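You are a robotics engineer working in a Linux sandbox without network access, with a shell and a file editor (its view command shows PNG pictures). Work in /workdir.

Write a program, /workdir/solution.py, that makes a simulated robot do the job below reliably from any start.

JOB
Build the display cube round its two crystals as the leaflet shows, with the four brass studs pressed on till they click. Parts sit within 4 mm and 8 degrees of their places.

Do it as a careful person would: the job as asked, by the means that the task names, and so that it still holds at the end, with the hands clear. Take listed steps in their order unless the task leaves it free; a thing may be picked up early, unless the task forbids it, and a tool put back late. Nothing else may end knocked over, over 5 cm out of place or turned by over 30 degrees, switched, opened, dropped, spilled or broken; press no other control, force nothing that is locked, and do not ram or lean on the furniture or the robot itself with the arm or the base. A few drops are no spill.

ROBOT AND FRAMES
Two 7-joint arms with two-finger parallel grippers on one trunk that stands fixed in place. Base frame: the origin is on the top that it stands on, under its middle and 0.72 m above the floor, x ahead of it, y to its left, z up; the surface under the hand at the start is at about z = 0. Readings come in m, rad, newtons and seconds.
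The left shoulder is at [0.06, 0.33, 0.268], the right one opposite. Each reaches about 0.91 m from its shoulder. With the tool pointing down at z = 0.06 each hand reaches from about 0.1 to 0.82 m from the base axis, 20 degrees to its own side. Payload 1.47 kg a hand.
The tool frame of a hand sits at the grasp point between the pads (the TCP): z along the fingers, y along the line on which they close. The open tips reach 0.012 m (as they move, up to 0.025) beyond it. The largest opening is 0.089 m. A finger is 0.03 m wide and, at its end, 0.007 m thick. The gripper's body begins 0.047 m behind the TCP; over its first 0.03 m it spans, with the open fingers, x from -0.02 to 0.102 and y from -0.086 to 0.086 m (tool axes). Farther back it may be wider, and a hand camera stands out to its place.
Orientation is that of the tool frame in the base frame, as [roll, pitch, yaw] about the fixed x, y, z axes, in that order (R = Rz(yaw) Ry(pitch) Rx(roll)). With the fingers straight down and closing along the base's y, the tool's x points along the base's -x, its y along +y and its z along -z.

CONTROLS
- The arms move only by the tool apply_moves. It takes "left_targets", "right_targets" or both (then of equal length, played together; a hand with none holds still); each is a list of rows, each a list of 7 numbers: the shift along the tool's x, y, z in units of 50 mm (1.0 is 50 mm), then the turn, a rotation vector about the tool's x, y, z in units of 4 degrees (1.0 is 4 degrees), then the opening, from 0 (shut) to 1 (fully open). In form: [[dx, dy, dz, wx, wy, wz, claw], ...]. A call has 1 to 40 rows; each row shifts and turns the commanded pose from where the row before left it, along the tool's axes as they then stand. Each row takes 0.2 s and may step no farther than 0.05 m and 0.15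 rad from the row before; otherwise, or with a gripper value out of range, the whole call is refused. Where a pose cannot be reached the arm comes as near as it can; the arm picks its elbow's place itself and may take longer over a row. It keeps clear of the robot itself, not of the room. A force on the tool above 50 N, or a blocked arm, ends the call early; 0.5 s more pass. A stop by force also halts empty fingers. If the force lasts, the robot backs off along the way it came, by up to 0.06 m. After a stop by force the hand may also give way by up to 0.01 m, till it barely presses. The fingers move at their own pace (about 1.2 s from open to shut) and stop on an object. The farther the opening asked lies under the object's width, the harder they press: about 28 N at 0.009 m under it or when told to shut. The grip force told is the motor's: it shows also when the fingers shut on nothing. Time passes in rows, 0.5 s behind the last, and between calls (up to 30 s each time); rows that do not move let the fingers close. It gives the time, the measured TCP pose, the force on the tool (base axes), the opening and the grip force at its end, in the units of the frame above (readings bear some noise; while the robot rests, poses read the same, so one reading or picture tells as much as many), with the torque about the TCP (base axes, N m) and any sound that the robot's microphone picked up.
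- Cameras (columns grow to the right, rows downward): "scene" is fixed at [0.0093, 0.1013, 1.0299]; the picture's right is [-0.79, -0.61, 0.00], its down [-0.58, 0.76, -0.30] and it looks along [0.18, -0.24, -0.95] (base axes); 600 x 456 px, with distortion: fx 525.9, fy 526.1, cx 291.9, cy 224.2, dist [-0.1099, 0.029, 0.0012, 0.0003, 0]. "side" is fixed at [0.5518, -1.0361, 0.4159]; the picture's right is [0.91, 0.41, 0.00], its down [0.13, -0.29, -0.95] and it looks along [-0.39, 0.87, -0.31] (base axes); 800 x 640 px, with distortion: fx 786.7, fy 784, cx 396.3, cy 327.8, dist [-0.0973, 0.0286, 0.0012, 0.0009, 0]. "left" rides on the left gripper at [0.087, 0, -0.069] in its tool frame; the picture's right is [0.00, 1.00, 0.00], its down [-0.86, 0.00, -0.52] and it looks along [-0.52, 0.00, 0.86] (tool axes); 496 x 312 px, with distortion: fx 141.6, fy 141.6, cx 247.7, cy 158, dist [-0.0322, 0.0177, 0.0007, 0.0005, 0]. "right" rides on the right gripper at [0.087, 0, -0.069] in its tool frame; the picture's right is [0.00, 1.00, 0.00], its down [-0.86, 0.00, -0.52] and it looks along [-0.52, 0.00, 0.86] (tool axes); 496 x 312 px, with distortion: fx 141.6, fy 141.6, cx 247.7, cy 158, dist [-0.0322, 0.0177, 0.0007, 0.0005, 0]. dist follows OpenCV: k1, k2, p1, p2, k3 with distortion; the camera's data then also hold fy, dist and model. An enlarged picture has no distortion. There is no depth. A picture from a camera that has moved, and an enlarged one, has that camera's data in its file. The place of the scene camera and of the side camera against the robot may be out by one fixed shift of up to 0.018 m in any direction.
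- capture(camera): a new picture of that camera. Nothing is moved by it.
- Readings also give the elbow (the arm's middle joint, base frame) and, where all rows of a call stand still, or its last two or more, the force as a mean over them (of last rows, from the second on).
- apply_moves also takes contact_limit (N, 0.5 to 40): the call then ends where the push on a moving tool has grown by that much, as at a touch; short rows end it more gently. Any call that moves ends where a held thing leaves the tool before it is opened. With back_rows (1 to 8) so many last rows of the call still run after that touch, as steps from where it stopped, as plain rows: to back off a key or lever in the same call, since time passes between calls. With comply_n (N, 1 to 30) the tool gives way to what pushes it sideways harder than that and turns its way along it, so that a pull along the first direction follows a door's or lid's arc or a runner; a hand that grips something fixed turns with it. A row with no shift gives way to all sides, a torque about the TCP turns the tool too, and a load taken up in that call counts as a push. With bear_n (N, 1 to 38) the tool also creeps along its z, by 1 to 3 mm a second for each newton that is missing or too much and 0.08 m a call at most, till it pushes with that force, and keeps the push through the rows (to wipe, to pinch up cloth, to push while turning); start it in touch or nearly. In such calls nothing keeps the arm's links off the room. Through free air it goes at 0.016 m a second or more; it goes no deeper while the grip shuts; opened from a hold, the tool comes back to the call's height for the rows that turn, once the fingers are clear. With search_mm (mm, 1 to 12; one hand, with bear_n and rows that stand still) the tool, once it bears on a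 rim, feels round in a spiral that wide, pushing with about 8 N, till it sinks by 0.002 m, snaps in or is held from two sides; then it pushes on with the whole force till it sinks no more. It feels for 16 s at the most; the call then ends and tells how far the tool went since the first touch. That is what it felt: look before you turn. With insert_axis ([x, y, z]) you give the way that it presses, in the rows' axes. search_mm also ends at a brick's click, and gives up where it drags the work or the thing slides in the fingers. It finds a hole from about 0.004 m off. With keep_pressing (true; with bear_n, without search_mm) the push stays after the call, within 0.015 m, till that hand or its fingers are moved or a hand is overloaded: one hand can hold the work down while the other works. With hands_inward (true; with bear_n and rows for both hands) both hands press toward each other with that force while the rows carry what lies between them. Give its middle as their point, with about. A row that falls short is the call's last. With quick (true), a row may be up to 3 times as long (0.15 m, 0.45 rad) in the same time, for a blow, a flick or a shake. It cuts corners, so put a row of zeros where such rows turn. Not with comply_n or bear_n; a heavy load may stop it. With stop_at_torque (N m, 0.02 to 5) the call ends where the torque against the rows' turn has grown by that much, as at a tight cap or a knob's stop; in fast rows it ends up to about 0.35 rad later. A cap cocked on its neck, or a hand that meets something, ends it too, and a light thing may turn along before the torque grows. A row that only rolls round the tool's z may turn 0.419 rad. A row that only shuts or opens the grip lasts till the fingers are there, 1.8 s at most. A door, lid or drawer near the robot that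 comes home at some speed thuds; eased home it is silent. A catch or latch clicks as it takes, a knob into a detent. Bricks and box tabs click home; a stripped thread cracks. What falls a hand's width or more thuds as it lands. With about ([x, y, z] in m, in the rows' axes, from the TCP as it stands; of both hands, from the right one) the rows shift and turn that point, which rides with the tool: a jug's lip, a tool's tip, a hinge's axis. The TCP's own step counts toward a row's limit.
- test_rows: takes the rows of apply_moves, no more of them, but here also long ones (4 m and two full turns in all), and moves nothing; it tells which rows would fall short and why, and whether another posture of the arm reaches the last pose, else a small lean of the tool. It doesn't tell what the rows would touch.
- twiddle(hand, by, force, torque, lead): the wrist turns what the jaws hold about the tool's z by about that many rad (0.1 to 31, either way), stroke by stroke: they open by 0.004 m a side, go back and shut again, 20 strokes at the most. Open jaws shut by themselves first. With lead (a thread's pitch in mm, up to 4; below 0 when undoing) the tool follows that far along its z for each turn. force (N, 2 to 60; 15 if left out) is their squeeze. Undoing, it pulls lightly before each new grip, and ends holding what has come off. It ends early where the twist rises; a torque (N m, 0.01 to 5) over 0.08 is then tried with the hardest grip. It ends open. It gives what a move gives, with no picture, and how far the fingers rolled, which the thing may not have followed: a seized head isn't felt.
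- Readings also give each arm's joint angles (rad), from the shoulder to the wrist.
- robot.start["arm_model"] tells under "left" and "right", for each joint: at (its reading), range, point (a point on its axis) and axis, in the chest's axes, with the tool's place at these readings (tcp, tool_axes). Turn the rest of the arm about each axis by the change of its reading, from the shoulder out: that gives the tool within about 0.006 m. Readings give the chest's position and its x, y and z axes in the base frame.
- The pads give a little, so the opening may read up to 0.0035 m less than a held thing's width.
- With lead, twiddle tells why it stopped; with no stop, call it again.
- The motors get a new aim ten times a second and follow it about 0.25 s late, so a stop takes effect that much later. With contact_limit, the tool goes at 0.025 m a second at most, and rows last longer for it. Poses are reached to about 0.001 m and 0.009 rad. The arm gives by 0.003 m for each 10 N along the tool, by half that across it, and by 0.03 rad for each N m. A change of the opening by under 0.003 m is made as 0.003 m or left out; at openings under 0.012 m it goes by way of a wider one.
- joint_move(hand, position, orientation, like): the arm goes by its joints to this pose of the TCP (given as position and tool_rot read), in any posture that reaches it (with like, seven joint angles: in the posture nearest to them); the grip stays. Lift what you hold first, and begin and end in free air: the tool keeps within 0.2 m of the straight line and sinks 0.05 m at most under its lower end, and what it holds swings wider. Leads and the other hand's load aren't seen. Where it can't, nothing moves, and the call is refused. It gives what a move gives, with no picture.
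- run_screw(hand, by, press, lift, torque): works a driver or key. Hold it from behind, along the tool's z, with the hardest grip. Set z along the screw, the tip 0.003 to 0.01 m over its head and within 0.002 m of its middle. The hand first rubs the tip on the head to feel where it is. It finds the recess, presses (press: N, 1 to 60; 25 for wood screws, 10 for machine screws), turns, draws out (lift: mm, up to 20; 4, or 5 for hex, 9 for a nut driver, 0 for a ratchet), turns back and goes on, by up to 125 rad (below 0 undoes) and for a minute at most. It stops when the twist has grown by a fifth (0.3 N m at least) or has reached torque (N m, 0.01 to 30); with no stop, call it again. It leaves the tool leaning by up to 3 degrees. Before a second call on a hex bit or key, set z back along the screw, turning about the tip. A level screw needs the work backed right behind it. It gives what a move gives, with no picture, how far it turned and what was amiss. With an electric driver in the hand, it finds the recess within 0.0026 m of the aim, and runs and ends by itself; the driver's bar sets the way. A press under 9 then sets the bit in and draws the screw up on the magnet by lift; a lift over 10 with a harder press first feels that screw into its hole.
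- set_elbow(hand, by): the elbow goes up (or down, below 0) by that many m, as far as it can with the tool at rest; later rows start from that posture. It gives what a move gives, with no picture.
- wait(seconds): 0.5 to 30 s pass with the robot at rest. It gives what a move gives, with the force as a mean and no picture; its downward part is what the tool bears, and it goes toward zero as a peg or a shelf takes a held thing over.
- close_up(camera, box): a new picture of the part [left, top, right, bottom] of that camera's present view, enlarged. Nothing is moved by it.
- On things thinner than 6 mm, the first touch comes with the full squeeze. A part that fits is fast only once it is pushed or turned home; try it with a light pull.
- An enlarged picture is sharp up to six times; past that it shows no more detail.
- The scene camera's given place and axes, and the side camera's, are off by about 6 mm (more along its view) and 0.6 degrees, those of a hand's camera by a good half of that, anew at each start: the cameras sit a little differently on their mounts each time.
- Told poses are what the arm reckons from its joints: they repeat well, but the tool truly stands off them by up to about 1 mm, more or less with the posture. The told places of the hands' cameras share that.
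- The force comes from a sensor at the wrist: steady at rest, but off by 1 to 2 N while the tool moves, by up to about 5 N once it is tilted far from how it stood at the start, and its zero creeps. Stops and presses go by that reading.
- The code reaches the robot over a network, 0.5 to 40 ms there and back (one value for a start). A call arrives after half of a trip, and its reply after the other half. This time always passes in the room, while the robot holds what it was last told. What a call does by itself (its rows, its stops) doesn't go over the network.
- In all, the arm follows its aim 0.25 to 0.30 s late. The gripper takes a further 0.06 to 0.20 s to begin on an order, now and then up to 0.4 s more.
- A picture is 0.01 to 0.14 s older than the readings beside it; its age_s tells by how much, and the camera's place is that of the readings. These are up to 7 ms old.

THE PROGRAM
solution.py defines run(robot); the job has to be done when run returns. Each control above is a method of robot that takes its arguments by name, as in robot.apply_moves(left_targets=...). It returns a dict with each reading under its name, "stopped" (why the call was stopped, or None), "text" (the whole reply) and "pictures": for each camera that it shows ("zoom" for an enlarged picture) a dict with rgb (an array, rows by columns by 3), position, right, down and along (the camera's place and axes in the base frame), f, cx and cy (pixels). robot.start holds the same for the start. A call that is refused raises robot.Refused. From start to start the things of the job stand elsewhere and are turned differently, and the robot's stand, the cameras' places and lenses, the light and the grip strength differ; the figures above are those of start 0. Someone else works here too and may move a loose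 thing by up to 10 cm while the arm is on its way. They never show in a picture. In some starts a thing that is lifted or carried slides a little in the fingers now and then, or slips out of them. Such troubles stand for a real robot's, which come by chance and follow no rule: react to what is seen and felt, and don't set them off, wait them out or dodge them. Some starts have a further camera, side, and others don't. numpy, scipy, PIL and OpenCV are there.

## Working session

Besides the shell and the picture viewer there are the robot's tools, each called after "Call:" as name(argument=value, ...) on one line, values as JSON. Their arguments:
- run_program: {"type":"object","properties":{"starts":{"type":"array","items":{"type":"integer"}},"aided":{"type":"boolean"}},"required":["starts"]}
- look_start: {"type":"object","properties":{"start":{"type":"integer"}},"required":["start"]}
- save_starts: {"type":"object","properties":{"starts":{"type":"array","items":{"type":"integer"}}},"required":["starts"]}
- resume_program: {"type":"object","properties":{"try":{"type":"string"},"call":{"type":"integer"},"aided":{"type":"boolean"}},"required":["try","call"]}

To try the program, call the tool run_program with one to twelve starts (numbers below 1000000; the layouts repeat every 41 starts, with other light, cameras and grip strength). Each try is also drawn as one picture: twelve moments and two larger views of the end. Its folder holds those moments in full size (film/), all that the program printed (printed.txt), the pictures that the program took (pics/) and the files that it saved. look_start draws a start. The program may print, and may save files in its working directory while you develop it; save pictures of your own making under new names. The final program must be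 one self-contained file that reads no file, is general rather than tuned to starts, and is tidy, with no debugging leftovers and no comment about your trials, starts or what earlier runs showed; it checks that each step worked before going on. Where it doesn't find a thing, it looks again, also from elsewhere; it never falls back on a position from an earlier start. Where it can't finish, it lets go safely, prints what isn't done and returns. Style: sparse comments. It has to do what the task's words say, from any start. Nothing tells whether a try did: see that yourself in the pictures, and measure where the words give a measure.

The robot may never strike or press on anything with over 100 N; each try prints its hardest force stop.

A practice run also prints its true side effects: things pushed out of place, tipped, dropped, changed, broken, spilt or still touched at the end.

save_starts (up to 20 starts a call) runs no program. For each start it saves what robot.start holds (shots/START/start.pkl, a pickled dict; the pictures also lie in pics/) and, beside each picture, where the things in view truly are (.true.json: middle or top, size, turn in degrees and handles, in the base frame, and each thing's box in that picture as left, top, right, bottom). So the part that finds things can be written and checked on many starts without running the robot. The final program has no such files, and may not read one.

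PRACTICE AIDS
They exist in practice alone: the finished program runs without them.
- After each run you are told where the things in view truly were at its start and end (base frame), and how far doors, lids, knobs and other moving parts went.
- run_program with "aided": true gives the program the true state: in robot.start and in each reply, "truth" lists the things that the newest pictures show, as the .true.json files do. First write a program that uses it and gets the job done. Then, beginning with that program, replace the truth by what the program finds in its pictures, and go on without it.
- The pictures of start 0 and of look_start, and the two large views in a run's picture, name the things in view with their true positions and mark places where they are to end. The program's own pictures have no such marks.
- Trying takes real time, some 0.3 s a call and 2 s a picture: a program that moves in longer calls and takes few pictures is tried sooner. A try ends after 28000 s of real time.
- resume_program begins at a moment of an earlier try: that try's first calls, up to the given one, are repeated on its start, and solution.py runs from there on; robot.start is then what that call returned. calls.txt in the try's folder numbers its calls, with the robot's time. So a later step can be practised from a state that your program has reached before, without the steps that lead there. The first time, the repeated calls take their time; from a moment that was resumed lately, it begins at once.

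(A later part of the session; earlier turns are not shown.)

View /tmp/m.png

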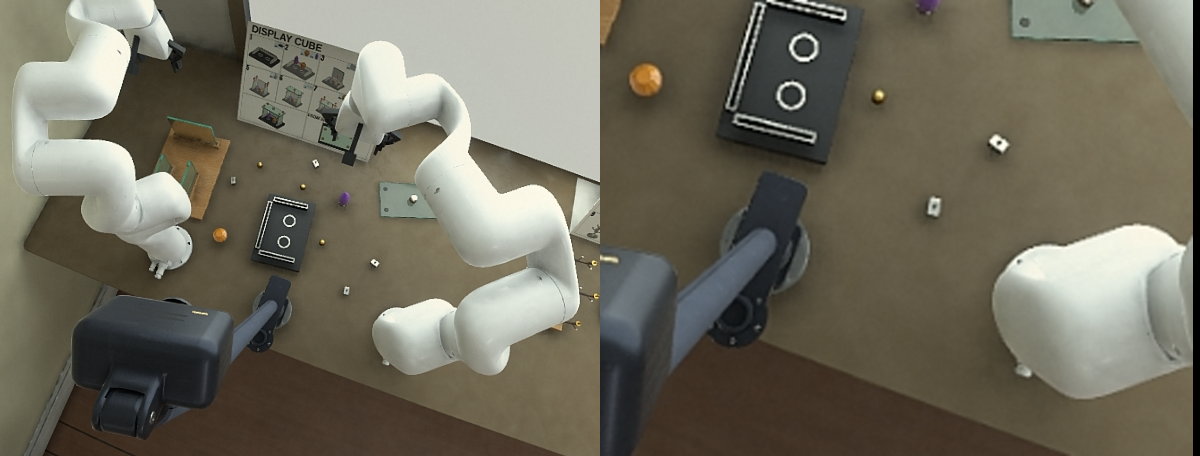

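```bash
cd /workdir && ls && cat build.sh && wc -l src/*
```

```text
big.py
big2.py
build.sh
carve.pkl
dev.py
fb.py
fr.py
ld.py
ld2.py
lg.sh
lib.py
meas.py
mos.py
off.py
pics
pr.py
pr2.py
pr3.py
pr4.py
pr5.py
rf.py
runs
shots
slides.py
sm.py
sm2.py
solution.py
src
start0
v1.py
why.py
#!/bin/bash
cd /workdir; cat src/a_kin.py src/dbg.py $(LC_ALL=C ls src/[b-k]*_*.py) "$@" > solution.py; cp solution.py lib.py
   191 src/a_kin.py
   229 src/b_plan.py
   136 src/c_arm.py
   266 src/d_view.py
    34 src/dbg.py
   145 src/e_parts.py
   146 src/f_world.py
   154 src/g_see.py
   102 src/h_move.py
   195 src/hh_find.py
   369 src/i_job.py
   275 src/old_job.txt
    33 src/old_stub.py
    49 src/t1.py
    18 src/t2.py
    44 src/t3.py
    21 src/t4.py
     7 src/t5.py
    16 src/t6.py
    29 src/t7.py
    29 src/t8.py
    25 src/thead.py
  2513 total
```

```bash
cd /workdir && cat src/a_kin.py src/dbg.py src/b_plan.py
```

```text
"""Builds the display cube: crystals, mirror, side panes, clips, top pane, studs."""
from collections import namedtuple

import cv2
import numpy as np
from scipy.optimize import least_squares
from scipy.spatial.transform import Rotation

# ---------------------------------------------------------------- geometry

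HANDS = ("left", "right")
UP = np.array([0.0, 0.0, 1.0])


class Trouble(Exception):
    """A step that could not be done as planned."""


class NoWay(Trouble):
    """An arm can't get to where it was sent."""


class Stuck(Trouble):
    """A part can't be put in its place as it is held."""


class Lost(Trouble):
    """A thing is not where it was last seen."""

    def __init__(self, part):
        super().__init__(f"the {part.kind.name} is not where it was")
        self.part = part


def vec(*v):
    return np.array(v, float)


def norm(v):
    return np.linalg.norm(v, axis=-1)


def rot(v):
    return Rotation.from_rotvec(v).as_matrix()


def rotvec(R):
    return Rotation.from_matrix(R).as_rotvec()


def rz(a):
    return rot([0, 0, a])


def wrap(a, period=2 * np.pi):
    return (a + period / 2) % period - period / 2


def frame(p=(0, 0, 0), R=None):
    T = np.eye(4)
    T[:3, 3] = p
    if R is not None:
        T[:3, :3] = R
    return T


def flat(x, y, yaw=0.0, z=0.0):
    return frame((x, y, z), rz(yaw))


def inv(T):
    return frame(-T[:3, :3].T @ T[:3, 3], T[:3, :3].T)


def put(T, points):
    return np.asarray(points, float) @ T[:3, :3].T + T[:3, 3]


def moved(T, d):
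    return frame(T[:3, 3] + d, T[:3, :3])


def round_about(points, margin):
    return np.vstack([points + d for d in margin * np.vstack([np.eye(3)[:2], -np.eye(3)[:2]])])


def nudge(x):
    return frame(x[:3], rot(x[3:6]))


def yaw_of(T):
    return np.arctan2(T[1, 0], T[0, 0])


def lean_of(T):
    return np.arccos(np.clip(T[2, 2], -1, 1))


def down(yaw, tilt=0.0):
    """Fingers down, camera looking toward yaw; a tilt above 0 raises the camera and turns it downward."""
    return rz(yaw) @ np.diag([-1.0, 1.0, -1.0]) @ rot([0, tilt, 0])


# ---------------------------------------------------------------- arm model

# The right arm with all joints at zero, from its shoulder; the left arm is its mirror image.
JOINT_AT = vec([0, 0, 0], [0, 0, 0], [0, 0, .293], [.0525, 0, .293], [-.025, 0, .6355], [-.025, 0, .6355],
               [-.101, 0, .7325])
TOOL_ZERO = frame((-.101, 0, .8823), np.diag([-1.0, -1.0, 1.0]))
LINK_BALLS = vec(  # link, x, y, z, radius
    [1, 0, 0, -.08, .049], [1, 0, -.005, 0, .055],
    [2, 0, .07, 0, .053], [2, 0, .07, .057, .051], [2, 0, .07, .115, .053], [2, 0, .01, .11, .05],
    [2, 0, 0, .17, .047],
    [3, .008, .005, .235, .047], [3, .05, .022, .293, .053],
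    [4, .05, -.06, .293, .053], [4, .012, -.06, .337, .049], [4, -.022, -.06, .378, .052],
    [4, -.025, 0, .38, .048], [4, -.025, 0, .43, .045],
    [5, -.025, 0, .477, .046], [5, -.025, -.04, .525, .042], [5, -.025, -.055, .578, .04],
    [5, -.025, -.052, .635, .046],
    [6, -.025, .012, .635, .05], [6, -.065, .01, .635, .048], [6, -.101, 0, .632, .05],
    [6, -.101, 0, .69, .046], [6, -.158, 0, .62, .024])
LINK = LINK_BALLS[:, 0].astype(int)


class Kinematics:
    def __init__(self, hand, start):
        model = start["arm_model"][hand]
        self.shoulder = np.round(vec(*model["point"][0]) + start["chest position"], 3)
        self.mirror = vec(1, -1 if hand == "left" else 1, 1)
        self.low, self.high = np.array(model["range"]).T

    def chain(self, q):
        """Turn and shift of every link for many postures, in the unmirrored shoulder frame."""
        n = len(q)
        R, t = np.tile(np.eye(3), (n, 1, 1)), np.zeros((n, 3))
        Rs, ts = [R], [t]
        cos, sin = np.cos(q), np.sin(q)
        for j in range(7):
            a, b = (2, 0) if j % 2 else (0, 1)
            new = R.copy()
            c, s = cos[:, j, None], sin[:, j, None]
            new[:, :, a] = c * R[:, :, a] + s * R[:, :, b]
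            new[:, :, b] = c * R[:, :, b] - s * R[:, :, a]
            t = t + (R - new) @ JOINT_AT[j]
            R = new
            Rs.append(R)
            ts.append(t)
        return np.stack(Rs, 1), np.stack(ts, 1)

    def tools(self, R, t):
        m = self.mirror
        T = np.tile(np.eye(4), (len(R), 1, 1))
        T[:, :3, :3] = (R[:, 7] @ TOOL_ZERO[:3, :3]) * np.outer(m, m)
        T[:, :3, 3] = (R[:, 7] @ TOOL_ZERO[:3, 3] + t[:, 7]) * m + self.shoulder
        return T

    def fk(self, q):
        T = self.tools(*self.chain(np.atleast_2d(q)))
        return T if np.ndim(q) > 1 else T[0]

    def balls(self, q):
        R, t = self.chain(np.atleast_2d(q))
        c = np.einsum("nkij,kj->nki", R[:, LINK], LINK_BALLS[:, 1:4]) + t[:, LINK]
        return c * self.mirror + self.shoulder, self.tools(R, t)

    def ik(self, goals, seeds, steps=40, slack=0.06):
        """Damped least squares from each seed to its goal; gives the postures and which arrived."""
        m = self.mirror
        q = np.array(seeds, float).reshape(-1, 7)
        goals = np.broadcast_to(goals, (len(q), 4, 4))
        gR = goals[:, :3, :3] * np.outer(m, m) @ TOOL_ZERO[:3, :3]
        gp = (goals[:, :3, 3] - self.shoulder) * m
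        done = np.zeros(len(q), bool)
        for _ in range(steps):
            k = np.flatnonzero(~done)
            R, t = self.chain(q[k])
            p = R[:, 7] @ TOOL_ZERO[:3, 3] + t[:, 7]
            e = np.hstack([gp[k] - p, .3 * rotvec(gR[k] @ R[:, 7].transpose(0, 2, 1))])
            size = norm(e)
            done[k] = size < 5e-5
            if done.all():
                break
            axes = np.stack([R[:, j, :, 1 if j % 2 else 2] for j in range(7)], 1)
            at = np.einsum("nkij,kj->nki", R[:, :7], JOINT_AT) + t[:, :7]
            J = np.concatenate([np.cross(axes, p[:, None] - at), .3 * axes], 2)
            pull = np.einsum("nji,ni->nj", J, e)
            J[((q[k] <= self.low + slack) & (pull < 0)) | ((q[k] >= self.high - slack) & (pull > 0))] = 0
            H = J.transpose(0, 2, 1) @ J + (1e-5 + .1 * size ** 2)[:, None, None] * np.eye(6)
            dq = (J @ np.linalg.solve(H, e[..., None]))[..., 0]
            dq *= np.minimum(1, .6 / (np.abs(dq).max(1) + 1e-9))[:, None]
            q[k] = np.clip(q[k] + dq, self.low + slack, self.high - slack)
        return q, done

np.set_printoptions(precision=4,suppress=True,linewidth=170)  # DEBUG
def log(*a):  # DEBUG
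    with open('log.txt','a') as f: print(*a,file=f)  # DEBUG
TRUTH=[[]]  # DEBUG
class Spy:  # DEBUG
    def __init__(s,robot): s.robot=robot; s.note(robot.start)  # DEBUG
    def note(s,r):  # DEBUG
        th=r.get('truth',[]); th=[t for v in th.values() for t in v] if isinstance(th,dict) else th  # DEBUG
        TRUTH[0]=th+[dict(o,old=1) for o in TRUTH[0] if not any(t['name']==o['name'] and norm(vec(*t['centre'])-o['centre'])<.012 for t in th)][:40]; return r  # DEBUG
    def __getattr__(s,n): return getattr(s.robot,n)  # DEBUG
    def close_up(s,**k): return s.note(s.robot.close_up(**k))  # DEBUG
    def capture(s,**k): return s.note(s.robot.capture(**k))  # DEBUG
def tell(robot,name):  # DEBUG
    th=[t for c in ('scene','left','right') for t in robot.capture(camera=c).get('truth',[]) if t['name']==TN.get(name,name)]  # DEBUG
    log('  TRUTH',name,sorted({(tuple(t['centre']),t['tilt']) for t in th}))  # DEBUG
TN={'plinth':'cube plinth','mirror':'mirror pane','clip':'chrome clip','stud':'brass stud','rack':'pane holder'}  # DEBUG
def terr(kind,pose):  # DEBUG
    c=put(pose,[0,0,kind.height/2 if kind.name!='plinth' else .02]); T=[t for t in TRUTH[0] if t['name']==TN.get(kind.name,kind.name)]  # DEBUG
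    if not T: return ''  # DEBUG
    t=min(T,key=lambda t:norm(t['centre']-c)); return '%s%s t%d'%('OLD' if 'old' in t else 'TRUE',np.round((t['centre']-c)@pose[:3,:3]*1e3,1),t['tilt'])  # DEBUG
def mm(T): return '[%.1f %.1f %.1f | %.1f %.1f %.1f]'%(*(T[:3,3]*1e3),*np.degrees(Rotation.from_matrix(T[:3,:3]).as_euler('xyz')))  # DEBUG
SNAP=[0]  # DEBUG
def snap(name,view,*items):  # DEBUG
    import pickle  # DEBUG
    im=view.rgb[...,::-1].copy()  # DEBUG
    for shape,pose in items:  # DEBUG
        for p in shape.shown(view,pose)[1]: cv2.circle(im,tuple(int(x) for x in p*16),10,(0,0,255),-1,cv2.LINE_AA,4)  # DEBUG
    SNAP[0]+=1; cv2.putText(im,'%d %s'%(SNAP[0],name),(4,14),0,.5,(0,255,255),1); cv2.imwrite('s%03d_%s.jpg'%(SNAP[0],name.replace(' ','_')),im)  # DEBUG
    d={k:v for k,v in view.__dict__.items() if k not in('cache','arm')}; d['mount']=view.arm.mount.copy() if view.arm else None; d['hand']=view.arm.name if view.arm else None; d['poses']=[p for _,p in items]  # DEBUG
    pickle.dump(d,open('s%03d.pkl'%SNAP[0],'wb'))  # DEBUG
def keep(name,looks):  # DEBUG
    import pickle  # DEBUG
    pickle.dump([({k:v for k,v in l.view.__dict__.items() if k not in('cache','arm')},l.view.arm and l.view.arm.name,l.table) for l in looks],open(name+'.pkl','wb'))  # DEBUG


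def tip_of(gap):
    """How far the finger tips reach past the TCP."""
    return np.sqrt(.055 ** 2 - (gap / 2 - .009) ** 2) - .030


def hand_balls(gap):
    tip, half = tip_of(gap), gap / 2
    wide = gap / MAX_GAP
    elbow = vec(.046 + .031 * wide, -.047 - .025 * wide ** 2)
    balls = [[.086, 0, -.079, .021], [.058, 0, -.102, .012], [-.04, 0, -.103, .026], [0, 0, -.15, .043]]
    for s in (-1, 1):
        balls += [[x, s * (half + .0035), tip - .0038, .0038] for x in (-.012, -.004, .004, .012)]
        balls += [[x, s * (half + .0085), tip - z, .0085] for x in (-.007, .007) for z in (.016, .03, .044)]
        balls += [[0, s * elbow[0], elbow[1], .013],
                  [0, s * (elbow[0] + half + .012) / 2, (elbow[1] + tip - .047) / 2, .013],
                  [0, s * .017, -.112, .04], [.008, s * .025, -.07, .028], [-.008, s * .025, -.07, .028]]
    return vec(*balls)


def block(T, centre, size, round_=0.0):
    """An obstacle: a box with its upright edges rounded."""
    return inv(T @ frame(centre)), vec(*size) / 2, round_


def drum(T, z0, z1, radius):
    return block(T, (0, 0, (z0 + z1) / 2), (2 * radius, 2 * radius, z1 - z0), radius)


def distance(obstacle, points):
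    back, half, r = obstacle
    d = np.abs(put(back, points)) - half
    x, y = d[..., 0] + r, d[..., 1] + r
    side = np.hypot(np.maximum(x, 0), np.maximum(y, 0)) + np.minimum(np.maximum(x, y), 0) - r
    z = d[..., 2]
    return np.hypot(np.maximum(side, 0), np.maximum(z, 0)) + np.minimum(np.maximum(side, z), 0)


def stand_blocks(shoulders):
    blocks = [drum(frame(), 0, .047, .049), drum(frame(), 0, .09, .04),
              block(frame(), (-.008, 0, .1), (.17, .054, .026), .005),
              drum(frame((.006, 0, .1), rot([0, -.22, 0])), 0, .8, .023),
              block(frame(), (-.13, 0, .8), (.16, .2, .16))]
    for x, y, _ in shoulders:
        blocks += [drum(flat(x, y), 0, .17, .048), drum(flat(x, y), 0, .013, .064),
                   block(flat(x, y), (-.06, 0, .03), (.07, .055, .04))]
    return blocks


def guard_balls(shoulders):
    """The zones round the arms' feet that the robot itself won't let a hand into."""
    return np.vstack([vec([.017, 0, .06, .07], [.009, 0, .13, .061], [.005, 0, .16, .061], [.003, 0, .19, .064])
                      + [x, y, 0, 0] for x, y, _ in shoulders])


# ---------------------------------------------------------------- motion

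MAX_GAP = .0888
JOINT_MARGIN = .16


class Space:
    """What one arm has to keep clear of, at one moment."""

    def __init__(self, arm, things, gap=None, load=None, margin=.004, other=None, alone=False):
        self.kin, self.things, self.margin = arm.kin, things, margin
        self.stand, self.guard, self.shunned = arm.stand, arm.guard, arm.shunned
        self.hand = hand_balls(arm.gap if gap is None else gap)
        self.fingers = len(self.hand)
        if load is not None:
            self.hand = np.vstack([self.hand, load])
        self.other = vec([0, 0, 9, 0]) if alone else arm.other.body(other)

    def hand_points(self, T):
        return np.einsum("nij,kj->nki", T[:, :3, :3], self.hand[:, :3]) + T[:, None, :3, 3]

    @staticmethod
    def apart(points, radii, blocks):
        room = np.full(len(points), 1.0)
        low, high = points.min((0, 1)), points.max((0, 1))
        for b in blocks:
            if distance(b, (low + high) / 2) < norm(high - low) / 2 + .12:
                room = np.minimum(room, (distance(b, points) - radii).min(1))
        return room

    def hand_room(self, T):
        """Clearance of the gripper and its load beyond the margin; below 0 is too close."""
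        points, r = self.hand_points(T), self.hand[:, 3]
        spare = np.where(r > .01, .004, 0) + self.margin
        floor = (points[..., 2] - r - np.where(r > .01, .008, 0))[:, :self.fingers].min(1)
        if self.margin > .005:
            floor = np.minimum(floor, (points[..., 2] - r).min(1) - self.margin)
        guarded = norm(points[:, :self.fingers, None] - self.guard[:, :3]) - self.guard[:, 3] - r[:self.fingers, None]
        return np.minimum.reduce([self.apart(points, r + spare, self.things),
                                  self.apart(points, r + spare + .001, self.stand),
                                  guarded.min((1, 2)) - min(self.margin, .006) + .0015,
                                  np.where(floor > 0, 1, floor)])

    def room(self, q):
        q = np.atleast_2d(q)
        links, T = self.kin.balls(q)
        r = LINK_BALLS[:, 4]
        big = self.hand[:, 3] > .008
        moving = np.concatenate([links, self.hand_points(T)[:, big]], 1)
        size = np.r_[r, self.hand[big, 3]]
        index = np.r_[LINK, np.full(big.sum(), 7)]
        arm = LINK >= 2
        rooms = [self.hand_room(T), links[:, arm, 2].min(1) - .08,
                 self.apart(links[:, arm], r[arm] + .012, self.things),
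                 self.apart(links[:, arm], r[arm] + .008, self.stand),
                 (norm(moving[:, :, None] - self.other[:, :3]) - size[:, None] - self.other[:, 3]).min((1, 2)) - .024]
        for near, far in ((LINK <= 2, index >= 5), (LINK == 1, index == 4), ((LINK == 3) | (LINK == 4), index == 7)):
            gaps = norm(links[:, near, None] - moving[:, None, far]) - r[near, None] - size[far]
            rooms.append(gaps.min((1, 2)) - .021)
        return np.minimum.reduce(rooms)

    def postures(self, goals, now):
        """For each goal, clear postures that reach it: (goal's index, posture, cost), cheapest first."""
        kin = self.kin
        seeds, owner = [], []
        for i, T in enumerate(goals):
            x, y, _ = (put(T, [0, 0, -.24]) - kin.shoulder) * kin.mirror
            heading, reach = np.arctan2(y, x), np.hypot(x, y)
            lean, bend = np.interp(reach, [.1, .4, .7], [-.6, .1, 1.1]), np.interp(reach, [.1, .4, .7], [2.8, 2.1, .7])
            trials = [[heading - s, lean, s, bend, 0, 1.2, 0] for s in (0, .7, -.7)]
            trials += [[heading - s * .6, .9, s * 1.7, bend, -s * .9, 1.5, 0] for s in (1, -1)]
            seeds += trials + [now]
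            owner += [i] * (len(trials) + 1)
        seeds, owner = np.array(seeds), np.array(owner)
        goals = np.array(goals)[owner]
        seeds[:, 0] = np.clip(wrap(seeds[:, 0]), -2.8, 2.8)
        rel = kin.fk(seeds)[:, :3, :3].transpose(0, 2, 1) @ goals[:, :3, :3]
        roll = np.arctan2(rel[:, 1, 0] - rel[:, 0, 1], rel[:, 0, 0] + rel[:, 1, 1])
        seeds[:, 6] = np.clip(wrap(seeds[:, 6] + roll * kin.mirror[1]), -2.8, 2.8)
        q, ok = kin.ik(goals, seeds, slack=JOINT_MARGIN)
        ok &= (q[:, 3] > .5) & (q[:, 3] < 2.8) & (np.abs(q[:, 4]) < 2.2) & (np.abs(q[:, 2]) < 2.4) & (np.abs(q[:, 5]) > .15)
        for posture in self.shunned:
            ok &= np.abs(q - posture).max(1) > .3
        q, owner = q[ok], owner[ok]
        if not len(q):
            return []
        room = self.room(q)
        edge = np.minimum(q - kin.low, kin.high - q).min(1)
        cost = (.06 * np.abs(q - now) @ vec(1, 1, 1, 1, .6, .6, .4) + .15 * np.abs(q[:, 2]) + .1 * np.abs(q[:, 4])
                + 25 * np.maximum(.025 - room, 0) + 2 * np.maximum(.4 - edge, 0) + np.maximum(.9 - q[:, 3], 0))
        return [(owner[k], q[k], cost[k]) for k in np.argsort(cost) if room[k] > 0]

    def slide(self, q, goal):
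        """The posture after a straight move to goal, or None if that isn't clear."""
        start = self.kin.fk(q)
        steps = int(max(norm(goal[:3, 3] - start[:3, 3]) / .015, norm(turn_between(start, goal)) / .1)) + 1
        path = []
        for k in range(1, steps + 1):
            new, ok = self.kin.ik(between(start, goal, k / steps), q, steps=12, slack=0)
            if not ok[0] or np.abs(new[0] - q).max() > .3:
                return None
            q = new[0]
            path.append(q)
        path = np.array(path)
        edge = np.minimum(path - self.kin.low, self.kin.high - path).min()
        return q if edge > JOINT_MARGIN - .05 and q[3] > .4 and self.room(path).min() > 0 else None

    def route(self, start, goal, rng):
        """Clear joint-space waypoints from start to goal, or None."""
        ends = np.minimum(self.room([start, goal]), 0) - .0005
        lowest = min(self.kin.fk([start, goal])[:, 2, 3].min() - .015, .2)

        def clear(a, b):
            n = int(np.abs(b - a) @ vec(.7, .7, .4, .5, .25, .3, .1) / .02) + 2
            q = np.linspace(a, b, n)
            need = np.minimum(np.where(norm(q - start) < .5, ends[0], 0), np.where(norm(q - goal) < .5, ends[1], 0))
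            T = self.kin.fk(q)
            if T[:, 2, 2].max() > .3 or T[:, 2, 3].min() < lowest:
                return False
            return all((self.room(q[k::4]) >= need[k::4]).all() for k in range(min(4, n)))

        def shorten(path):
            out = [path[0]]
            while len(path) > 1:
                k = next(k for k in range(len(path) - 1, 0, -1) if k == 1 or clear(path[0], path[k]))
                out.append(path[k])
                path = path[k:]
            return out

        def raised(q, dz):
            up, ok = self.kin.ik(moved(self.kin.fk(q), dz * UP), q, slack=JOINT_MARGIN)
            return up[0] if ok[0] else q

        if clear(start, goal):
            return [start, goal]
        for height in (.12, .18, .24, .32):
            path = [start, *(raised(q, max(height - self.kin.fk(q)[2, 3], 0)) for q in (start, goal)), goal]
            if all(clear(a, b) for a, b in zip(path, path[1:])):
                return shorten(path)
        trees = [([start], [-1]), ([goal], [-1])]
        low = np.maximum(np.minimum(start, goal) - .9, self.kin.low + JOINT_MARGIN)
        high = np.minimum(np.maximum(start, goal) + .9, self.kin.high - JOINT_MARGIN)

        def grow(tree, target, reach):
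            k = int(np.argmin(norm(np.array(tree[0]) - target)))
            d = target - tree[0][k]
            new = tree[0][k] + d * min(1, reach / (norm(d) + 1e-9))
            if self.room(new)[0] <= 0 or not clear(tree[0][k], new):
                return False
            tree[0].append(new)
            tree[1].append(k)
            return True

        def trace(tree):
            k, path = len(tree[0]) - 1, []
            while k >= 0:
                path.append(tree[0][k])
                k = tree[1][k]
            return path

        for n in range(700):
            a, b = trees[n % 2], trees[1 - n % 2]
            if grow(a, rng.uniform(low, high), rng.choice([.3, .6, 1.2])) and grow(b, a[0][-1], 99):
                return shorten(trace(trees[0])[::-1] + trace(trees[1])[1:])
        return None


def turn_between(A, B):
    return rotvec(A[:3, :3].T @ B[:3, :3])


def between(A, B, t):
    return frame(A[:3, 3] + t * (B[:3, 3] - A[:3, 3]), A[:3, :3] @ rot(t * turn_between(A, B)))
```

```bash
cd /workdir && cat src/c_arm.py src/d_view.py
```

```text
JOINT_STIFFNESS = 950.0
TOOL_GIVE = vec(.00015, .00015, .0003)


class Arm:
    def __init__(self, robot, name):
        self.robot, self.name = robot, name
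        self.kin = Kinematics(name, robot.start)
        self.other = self.stand = self.guard = self.load = None
        self.mount, self.bias = np.zeros(6), np.zeros(3)
        self.shunned, self.heard = [], ""
        self.read(robot.start)
        self.aim = self.T
        self.claw = self.gap / MAX_GAP
        self.lens = robot.start["pictures"][name]
        self.eye = inv(self.T) @ View(self.lens).T

    def read(self, reply):
        def get(key):
            return np.array(reply[f"{self.name}_{key}"], float)

        self.T = frame(get("position") - self.bias, Rotation.from_euler("xyz", get("tool_rot")).as_matrix())
        self.q, self.force, self.gap = get("joint angles"), get("force"), float(get("finger_gap"))
        self.reply = reply
        return self.listen(reply)

    def listen(self, reply):
        self.heard += "".join(line for line in reply["text"].lower().splitlines() if line.startswith("heard"))
        [log("   ", line) for line in reply["text"].splitlines() if line.startswith("heard")]  # DEBUG
        return reply

    def stands(self, posture):
        return norm(np.diff(self.kin.balls([self.q, posture])[0][:, LINK > 2], axis=0)).max() < .05

    def body(self, q=None):
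        """The arm and its gripper as balls: x, y, z, radius."""
        centres, T = self.kin.balls(self.q if q is None else q)
        grip = hand_balls(self.gap)
        return np.vstack([np.c_[centres[0], LINK_BALLS[:, 4]],
                          np.c_[put(T[0], grip[:, :3]), grip[:, 3]][grip[:, 3] > .008]])

    def rows(self, rows, **options):
        return self.read(self.robot.apply_moves(**{self.name + "_targets": rows}, **options))

    def steer(self, goal, step, rest=0, **options):
        start = self.aim
        n = int(max(norm(goal[:3, 3] - start[:3, 3]) / step, norm(turn_between(start, goal)) / .1)) + 1
        n = min(n, 40 - rest)
        poses = [between(start, goal, k / n) for k in range(n + 1)] + [goal] * rest
        rows = [[*((inv(a) @ b)[:3, 3] / .05), *(turn_between(a, b) / np.radians(4)), self.claw]
                for a, b in zip(poses, poses[1:])]
        self.aim = self.unloaded(self.T, self.force) if self.rows(rows, **options)["stopped"] else goal

    def glide(self, goal, step=.02, **options):
        """A straight move; tells whether it ran to its end."""
        self.steer(goal, step, **options)
        return self.arrived(goal)

    def arrived(self, goal):
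        there = norm(self.T[:3, 3] - goal[:3, 3]) < .002 + .0004 * norm(self.force)
        there = there and norm(turn_between(self.T, goal)) < .03 and not self.reply["stopped"]
        self.aim = goal if there else self.T
        return there

    def swing(self, path, space):
        """Follows joint-space waypoints in pieces short enough to be nearly straight; tells whether it arrived."""
        for a, b in zip(path, path[1:]):
            for n in range(1, 12):
                q = np.linspace(a, b, 2 * n + 1)
                p = self.kin.fk(q)[:, :3, 3]
                if norm(p[1::2] - (p[:-1:2] + p[2::2]) / 2).max() < .025 and np.abs(b - a)[:6].max() / n < 1:
                    break
            for like in q[2::2]:
                goal = self.kin.fk(like)
                try:
                    self.read(self.robot.joint_move(
                        hand=self.name, position=goal[:3, 3].tolist(), like=like.tolist(),
                        orientation=Rotation.from_matrix(goal[:3, :3]).as_euler("xyz").tolist()))
                except self.robot.Refused as refusal:
                    log("REFUSED", refusal, self.q, like)  # DEBUG
                    if space.slide(self.q, goal) is None:
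                        return False
                    self.glide(moved(goal, -self.bias))
                if not self.arrived(moved(goal, -self.bias)) or not self.stands(like):
                    log("SWING OFF", self.reply["stopped"], like, self.q)  # DEBUG
                    return False
        return True

    def grip(self, gap):
        self.claw = float(np.clip(gap / MAX_GAP, 0, 1))
        if self.rows([[0] * 6 + [self.claw]] * 2)["stopped"]:
            self.aim = self.T

    def unloaded(self, T, force):
        """The aim at which the springy arm stands at T while it bears this force."""
        poses = self.kin.fk(self.q + np.vstack([np.zeros(7), 1e-4 * np.eye(7)]))
        J = np.hstack([poses[1:, :3, 3] - poses[0, :3, 3], rotvec(poses[1:, :3, :3] @ poses[0, :3, :3].T)]) / 1e-4
        give = J.T @ J[:, :3] @ force / JOINT_STIFFNESS
        give[:3] += T[:3, :3] @ (TOOL_GIVE * (force @ T[:3, :3]))
        return frame(T[:3, 3] - give[:3], rot(-give[3:]) @ T[:3, :3])

    def press(self, pose, force):
        """Bears straight down with about this force, over pose and at the height that the hand has reached."""
        self.steer(self.unloaded(moved(pose, (self.T[2, 3] - pose[2, 3]) * UP), force * UP), .002, 2)

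    def bear_down(self, pose, force):
        """Presses till the hand sinks no farther."""
        for _ in range(9):
            height = self.T[2, 3]
            self.press(pose, force)
            if height - self.T[2, 3] < .0005:
                break

    def feel_in(self, force):
        self.rows([[0] * 6 + [self.claw]] * 8, bear_n=force, insert_axis=(-self.T[2, :3]).tolist(), search_mm=3)
        self.aim = self.unloaded(self.T, self.force)

    def holding(self):
        return -.004 < self.gap - self.load.way.grip.width < .003 and self.gap > .0015

    def view(self, box=None):
        if box is None:
            return View(self.listen(self.robot.capture(camera=self.name))["pictures"][self.name], self)
        return View(self.listen(self.robot.close_up(camera=self.name, box=box))["pictures"]["zoom"], self)

    def camera_at(self, T):
        """What the camera would see with the tool at T, without a picture."""
        view = View(self.lens, self)
        view.told, view.tool = T @ self.eye, T
        return view

    def zoom(self, points):
        """An enlarged picture that holds all the points."""
        return self.view(self.camera_at(self.T).box_round(points))


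# ---------------------------------------------------------------- pictures

class View:
    def __init__(self, picture, arm=None):
        self.rgb, self.arm = picture["rgb"], arm
        axes = np.array([picture["right"], picture["down"], picture["along"]], float).T
        self.told = frame(picture["position"] - (arm.bias if arm else np.zeros(3)),
                          Rotation.from_matrix(axes).as_matrix())
        self.f = vec(picture["f"], picture.get("fy", picture["f"]))
        self.c = vec(picture["cx"], picture["cy"])
        self.dist = np.array(picture.get("dist", np.zeros(5)), float)
        self.size = vec(*self.rgb.shape[1::-1])
        self.tool, self.gap = (arm.T, arm.gap) if arm else (None, None)
        self.open = np.ones(self.rgb.shape[:2], bool)
        self.cache = {}

    @property
    def T(self):
        return self.told @ nudge(self.arm.mount) if self.arm else self.told

    def pixels(self, points, T=None):
        p = put(inv(self.T if T is None else T), points)
        z = np.maximum(p[..., 2], 1e-4)
        x, y = np.clip(p[..., 0] / z, -2.4, 2.4), np.clip(p[..., 1] / z, -2.4, 2.4)
        k1, k2, p1, p2, _ = self.dist
        r2 = x * x + y * y
        g = 1 + k1 * r2 + k2 * r2 * r2
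        uv = np.stack([x * g + 2 * p1 * x * y + p2 * (r2 + 2 * x * x),
                       y * g + p1 * (r2 + 2 * y * y) + 2 * p2 * x * y], -1) * self.f + self.c
        return np.where(p[..., 2:] > 1e-3, uv, -1e4)

    def rays(self, uv):
        K = vec([self.f[0], 0, self.c[0]], [0, self.f[1], self.c[1]], [0, 0, 1])
        xy = cv2.undistortPoints(np.array(uv, float).reshape(-1, 1, 2), K, self.dist)[:, 0]
        return np.c_[xy, np.ones(len(xy))] @ self.T[:3, :3].T

    def on_level(self, uv, z):
        d, o = self.rays(uv), self.T[:3, 3]
        return o + d * ((z - o[2]) / np.minimum(d[:, 2], -1e-3))[:, None]

    def inside(self, uv, border=2):
        u, v = np.moveaxis(np.clip(uv, 0, self.size - 1).astype(int), -1, 0)
        return ((uv > border) & (uv < self.size - 1 - border)).all(-1) & self.open[v, u]

    def box_round(self, points):
        uv = np.clip(self.pixels(points), 0, self.size - 1)
        share = min(max(((uv.max(0) - uv.min(0) + 4) / self.size).max(), 1 / 6), .98)
        half = share * self.size / 2
        middle = np.clip((uv.max(0) + uv.min(0)) / 2, half, self.size - half)
        return [float(v) for v in (*(middle - half), *(middle + half))]

    def chroma(self):
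        """Log red/green and blue/green of each pixel."""
        if "chroma" not in self.cache:
            level = np.log(cv2.GaussianBlur(self.rgb.astype(np.float32), (0, 0), .7) + 14)
            self.cache["chroma"] = level[..., 0] - level[..., 1], level[..., 2] - level[..., 1]
        return self.cache["chroma"]

    def layer(self, cue):
        if cue == "any":
            return self.rgb.astype(np.float32) * .7
        if cue == "bright":
            return self.rgb.astype(np.float32).mean(2, keepdims=True)
        red, blue = self.chroma()
        return {"teal": -90 * red, "purple": 45 * (red + blue), "warm": 70 * (red - blue)}[cue][..., None]

    def slopes(self, cue, blur):
        """Smoothed gradients, scaled so that a step edge reads about its height."""
        if (cue, blur) not in self.cache:
            layer = cv2.GaussianBlur(self.layer(cue), (0, 0), blur)
            gain = 2.5 * np.hypot(blur, 1) / 8
            self.cache[cue, blur] = [np.atleast_3d(cv2.Sobel(layer, -1, dx, 1 - dx, scale=gain)) for dx in (1, 0)]
        return self.cache[cue, blur]

    def edge_strength(self, cue, blur, uv, normal):
        """The step in the cue, across and along lines with these normals; uv is lines x samples x 2."""
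        u, v = uv[..., 0].astype(np.float32), uv[..., 1].astype(np.float32)
        gx, gy = (cv2.remap(g, u, v, cv2.INTER_LINEAR).reshape(*u.shape, -1) for g in self.slopes(cue, blur))
        nx, ny = normal.astype(np.float32).T[:, :, None, None]
        across, along = gx * nx + gy * ny, gx * ny - gy * nx
        across = np.sqrt((across * across).sum(-1)) if cue == "any" else np.maximum(-across[..., 0], 0)
        return across, np.sqrt((along * along).sum(-1))


# ---------------------------------------------------------------- shapes

def oblong(sx, sy, z, x=0.0, y=0.0):
    return vec([-sx, -sy, 0], [sx, -sy, 0], [sx, sy, 0], [-sx, sy, 0]) / 2 + [x, y, z]


def circle(r, z, x=0.0, y=0.0, n=32):
    a = np.arange(n) * 2 * np.pi / n
    return np.c_[x + r * np.cos(a), y + r * np.sin(a), np.full(n, z)]


def unit(v):
    return v / np.maximum(norm(v), 1e-12)[..., None]


class Solid:
    """A convex body through a stack of level rings."""

    def __init__(self, *rings):
        r = self.rings = np.array(rings)
        side = unit(np.cross(np.roll(r, -1, 1)[:-1] - r[:-1], r[1:] - r[:-1]))
        cap = np.tile(UP, (1, r.shape[1], 1))
        self.faces = np.concatenate([-cap, side, cap])
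        self.normals = np.vstack([side.reshape(-1, 3), -UP, UP])
        self.offsets = (r.reshape(-1, 3) @ self.normals.T).max(0)

    def hides(self, points, eye):
        start, end = points @ self.normals.T - self.offsets + 2e-4, eye @ self.normals.T - self.offsets + 2e-4
        t = start / np.where(np.abs(start - end) < 1e-12, 1e-12, start - end)
        enter, leave = np.where(start > end, t, 0).max(1), np.where(start < end, t, 1).min(1)
        return np.maximum(enter, 0) < np.minimum(leave, 1)

    def depths(self, eye, rays):
        """How far along each ray the body, a little grown, begins; 9 for a miss."""
        rate = rays @ self.normals.T
        t = (self.offsets + .0008 - eye @ self.normals.T) / np.where(np.abs(rate) < 1e-9, 1e-9, rate)
        enter, leave = np.where(rate < 0, t, 0).max(1), np.where(rate > 0, t, 9).min(1)
        return np.where(enter < leave, enter, 9)

    def edges(self, cue, creases=False, lowest=0):
        """Rows of: start, end, the two faces' normals, which way is out, shown as outline only, cue."""
        r, f, n = self.rings, self.faces, self.rings.shape[1]
        rows = [(r[i, k], r[i, (k + 1) % n], f[i, k], f[i + 1, k], f[i, k] + f[i + 1, k], not creases, cue)
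                for i in range(lowest, len(r)) for k in range(n)]
        return rows + [(r[i, k], r[i + 1, k], f[i + 1, k], f[i + 1, k - 1], f[i + 1, k] + f[i + 1, k - 1],
                        n > 4 or not creases, cue) for i in range(len(r) - 1) for k in range(n)]


def brick(sx, sy, z0, z1, x=0.0, y=0.0):
    return Solid(oblong(sx, sy, z0, x, y), oblong(sx, sy, z1, x, y))


def turned(*profile, x=0.0, y=0.0):
    return Solid(*[circle(r, z, x, y) for r, z in profile])


def loop(ring, cue, sign=1):
    """The edge of a patch that faces up and has more (or less) of the cue than what lies round it."""
    return [(a, b, UP, UP, sign * np.cross(b - a, UP), False, cue) for a, b in zip(ring, np.roll(ring, -1, 0))]


class Shape:
    def __init__(self, solids, edges, spacing, clear=(), least=1):
        self.solids, self.bodies = solids, [*solids, *clear]
        rows = [(a + (b - a) * (k + .5) / n, unit(b - a), *rest) for a, b, *rest in edges
                for n in [max(int(norm(b - a) / spacing), least)] for k in range(n)]
        self.points, self.along, self.face_a, self.face_b, self.out, self.outline, self.cue = map(np.array, zip(*rows))
        self.corners = np.vstack([s.rings.reshape(-1, 3) for s in self.bodies])
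        self.bulk = brick(*np.ptp(self.corners, axis=0)[:2], 0, self.corners[:, 2].max()) if solids else clear[0]

    def shown(self, view, pose, screens=()):
        """The edge points in sight: their indices, pixels and outward normals in the picture."""
        eye = put(inv(pose), view.T[:3, 3])
        sight = eye - self.points
        a, b = (self.face_a * sight).sum(1) > 0, (self.face_b * sight).sum(1) > 0
        k = np.flatnonzero(np.where(self.outline, a ^ b, a | b))
        world = put(pose, self.points[k])
        uv = view.pixels(world)
        keep = view.inside(uv)
        for solid in self.solids:
            keep &= ~solid.hides(self.points[k], eye)
        for solid, T in [*screens, *gripper_screens(view)]:
            keep &= ~solid.hides(put(inv(T), world), put(inv(T), view.T[:3, 3]))
        along = view.pixels(world + 1e-4 * self.along[k] @ pose[:3, :3].T) - uv
        normal = unit(along[:, ::-1] * [1, -1])
        out = view.pixels(world + 1e-4 * unit(self.out[k]) @ pose[:3, :3].T) - uv
        normal *= np.where((normal * out).sum(1) < 0, -1, 1)[:, None]
        keep &= norm(along) > .25e-4 * view.f[0] / norm(sight[k])
        return k[keep], uv[keep], normal[keep]


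def gripper_screens(view):
    if view.tool is None:
        return []
    if "gripper" not in view.cache:
        tip, half = tip_of(view.gap), view.gap / 2
        solids = [brick(.072, .108, -.16, -.05)]
        for s in (-1, 1):
            solids += [brick(.031, .0075, tip - .055, tip + .001, y=s * (half + .004)),
                       brick(.034, .032, -.06, tip - .046, y=s * (half + .019)),
                       brick(.024, .019, tip - .06, tip - .007, y=s * (half + .0095))]
        view.cache["gripper"] = [(s, view.tool) for s in solids]
    return view.cache["gripper"]


def sweep(shape, views, pose, reach, step, turns=(0.0,), screens=(), axes=(0, 1)):
    """The best of a grid of shifts along two of the pose's axes and turns about the third; gives score and pose."""
    grids = [np.arange(-round(r / step), round(r / step) + 1) * step for r in np.broadcast_to(reach, 2)]
    shifts = np.stack(np.meshgrid(*grids), -1).reshape(-1, 2) @ pose[:3, list(axes)].T
    trials = [pose @ frame(R=rot(turn * np.eye(3)[3 - sum(axes)])) for turn in turns]
    scores, counts = np.zeros((2, len(trials), len(shifts)))
    for trial, score, count in zip(trials, scores, counts):
        for view in views:
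            k, _, normal = shape.shown(view, trial, screens)
            stride = 1 + len(k) // 130
            k, normal = k[::stride], normal[::stride]
            blur = float(np.clip(round(.55 * step * view.f[0] / norm(pose[:3, 3] - view.T[:3, 3])), 1, 8))
            for cue in set(shape.cue[k]):
                m = shape.cue[k] == cue
                uv = view.pixels(put(trial, shape.points[k[m]])[:, None] + shifts)
                across, along = view.edge_strength(cue, blur, uv, normal[m])
                seen = stride * view.inside(uv)
                score += (seen * across ** 2 / (across ** 2 + 6 * along ** 2 + 18 ** 2)).sum(0)
                count += seen.sum(0)
    scores /= np.maximum(counts, max(.8 * counts.max(), 12))
    turn, shift = np.unravel_index(scores.argmax(), scores.shape)
    return scores.max(), moved(trials[turn], shifts[shift] * (scores.max() > 0))


def match(shape, view, pose, window, screens=()):
    """Picture edges within window (m) of the shape's: points, pixels, normals, and how many were sought."""
    k, uv, normal = shape.shown(view, pose, screens)
    if not len(k):
        return np.zeros((0, 3)), uv, normal, 0
    span = max(window * view.f[0] / norm(put(pose, shape.points[k].mean(0)) - view.T[:3, 3]), 2.0)
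    offsets = np.linspace(-span, span, 2 * int(span * 1.5) + 3)
    found, good = np.zeros(len(k)), np.zeros(len(k), bool)
    for cue in set(shape.cue[k]):
        m = shape.cue[k] == cue
        across, along = view.edge_strength(cue, 1.0, uv[m, None] + offsets[:, None] * normal[m, None], normal[m])
        a, b, c = across[:, :-2], across[:, 1:-1], across[:, 2:]
        peak = (b >= a) & (b > c) & (b > 7) & (b > 1.6 * along[:, 1:-1])
        worth = np.where(peak, np.sqrt(b) * np.exp(-(offsets[1:-1] / span) ** 2), 0)
        row, j = np.arange(len(b)), worth.argmax(1)
        a, b, c = a[row, j], b[row, j], c[row, j]
        found[m] = offsets[j + 1] + (offsets[1] - offsets[0]) * .5 * (c - a) / np.maximum(2 * b - a - c, 1e-6)
        good[m] = worth.max(1) > 0
    return shape.points[k][good], (uv + found[:, None] * normal)[good], normal[good], len(k)


def misfit(view, pose, matches, T=None):
    points, uv, normal, _ = matches
    return ((view.pixels(put(pose, points), T) - uv) * normal).sum(1)


def fit(shape, views, pose, give, windows=(.002, .0012, .0007), screens=()):
    """Aligns the shape's edges with the pictures; give is the spread of the pose's six errors, in its own axes.

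    Gives the pose and the share of the edge points that found an edge."""
    give, x = vec(*give), np.zeros(6)
    for window in windows:
        found = [(v, match(shape, v, pose @ nudge(x * give), window, screens), v.T) for v in views]
        found = [f for f in found if len(f[1][0]) >= 4]
        if not found:
            return pose, 0.0

        def errors(x):
            return np.concatenate([misfit(v, pose @ nudge(x * give), m, T) for v, m, T in found])

        scale = np.concatenate([np.full(len(m[0]), max(.3 * window * v.f[0] / norm(pose[:3, 3] - T[:3, 3]), .7))
                                for v, m, T in found])
        e = errors(x)
        J = np.stack([(errors(x + 1e-3 * d) - e) / 1e-3 for d in np.eye(6)], 1)
        dx = np.zeros(6)
        for _ in range(8):
            w = min(.5, 40 / len(e)) / (1 + ((e + J @ dx) / scale) ** 2) ** 2
            dx = -np.linalg.solve(J.T @ (w[:, None] * J) + np.eye(6), J.T @ (w * e) + x)
        x = x + dx
    hits = (np.abs(e + J @ dx) < 2 * scale).sum()
    return pose @ nudge(x * give), hits / max(sum(m[3] for _, m, _ in found), 20)
```

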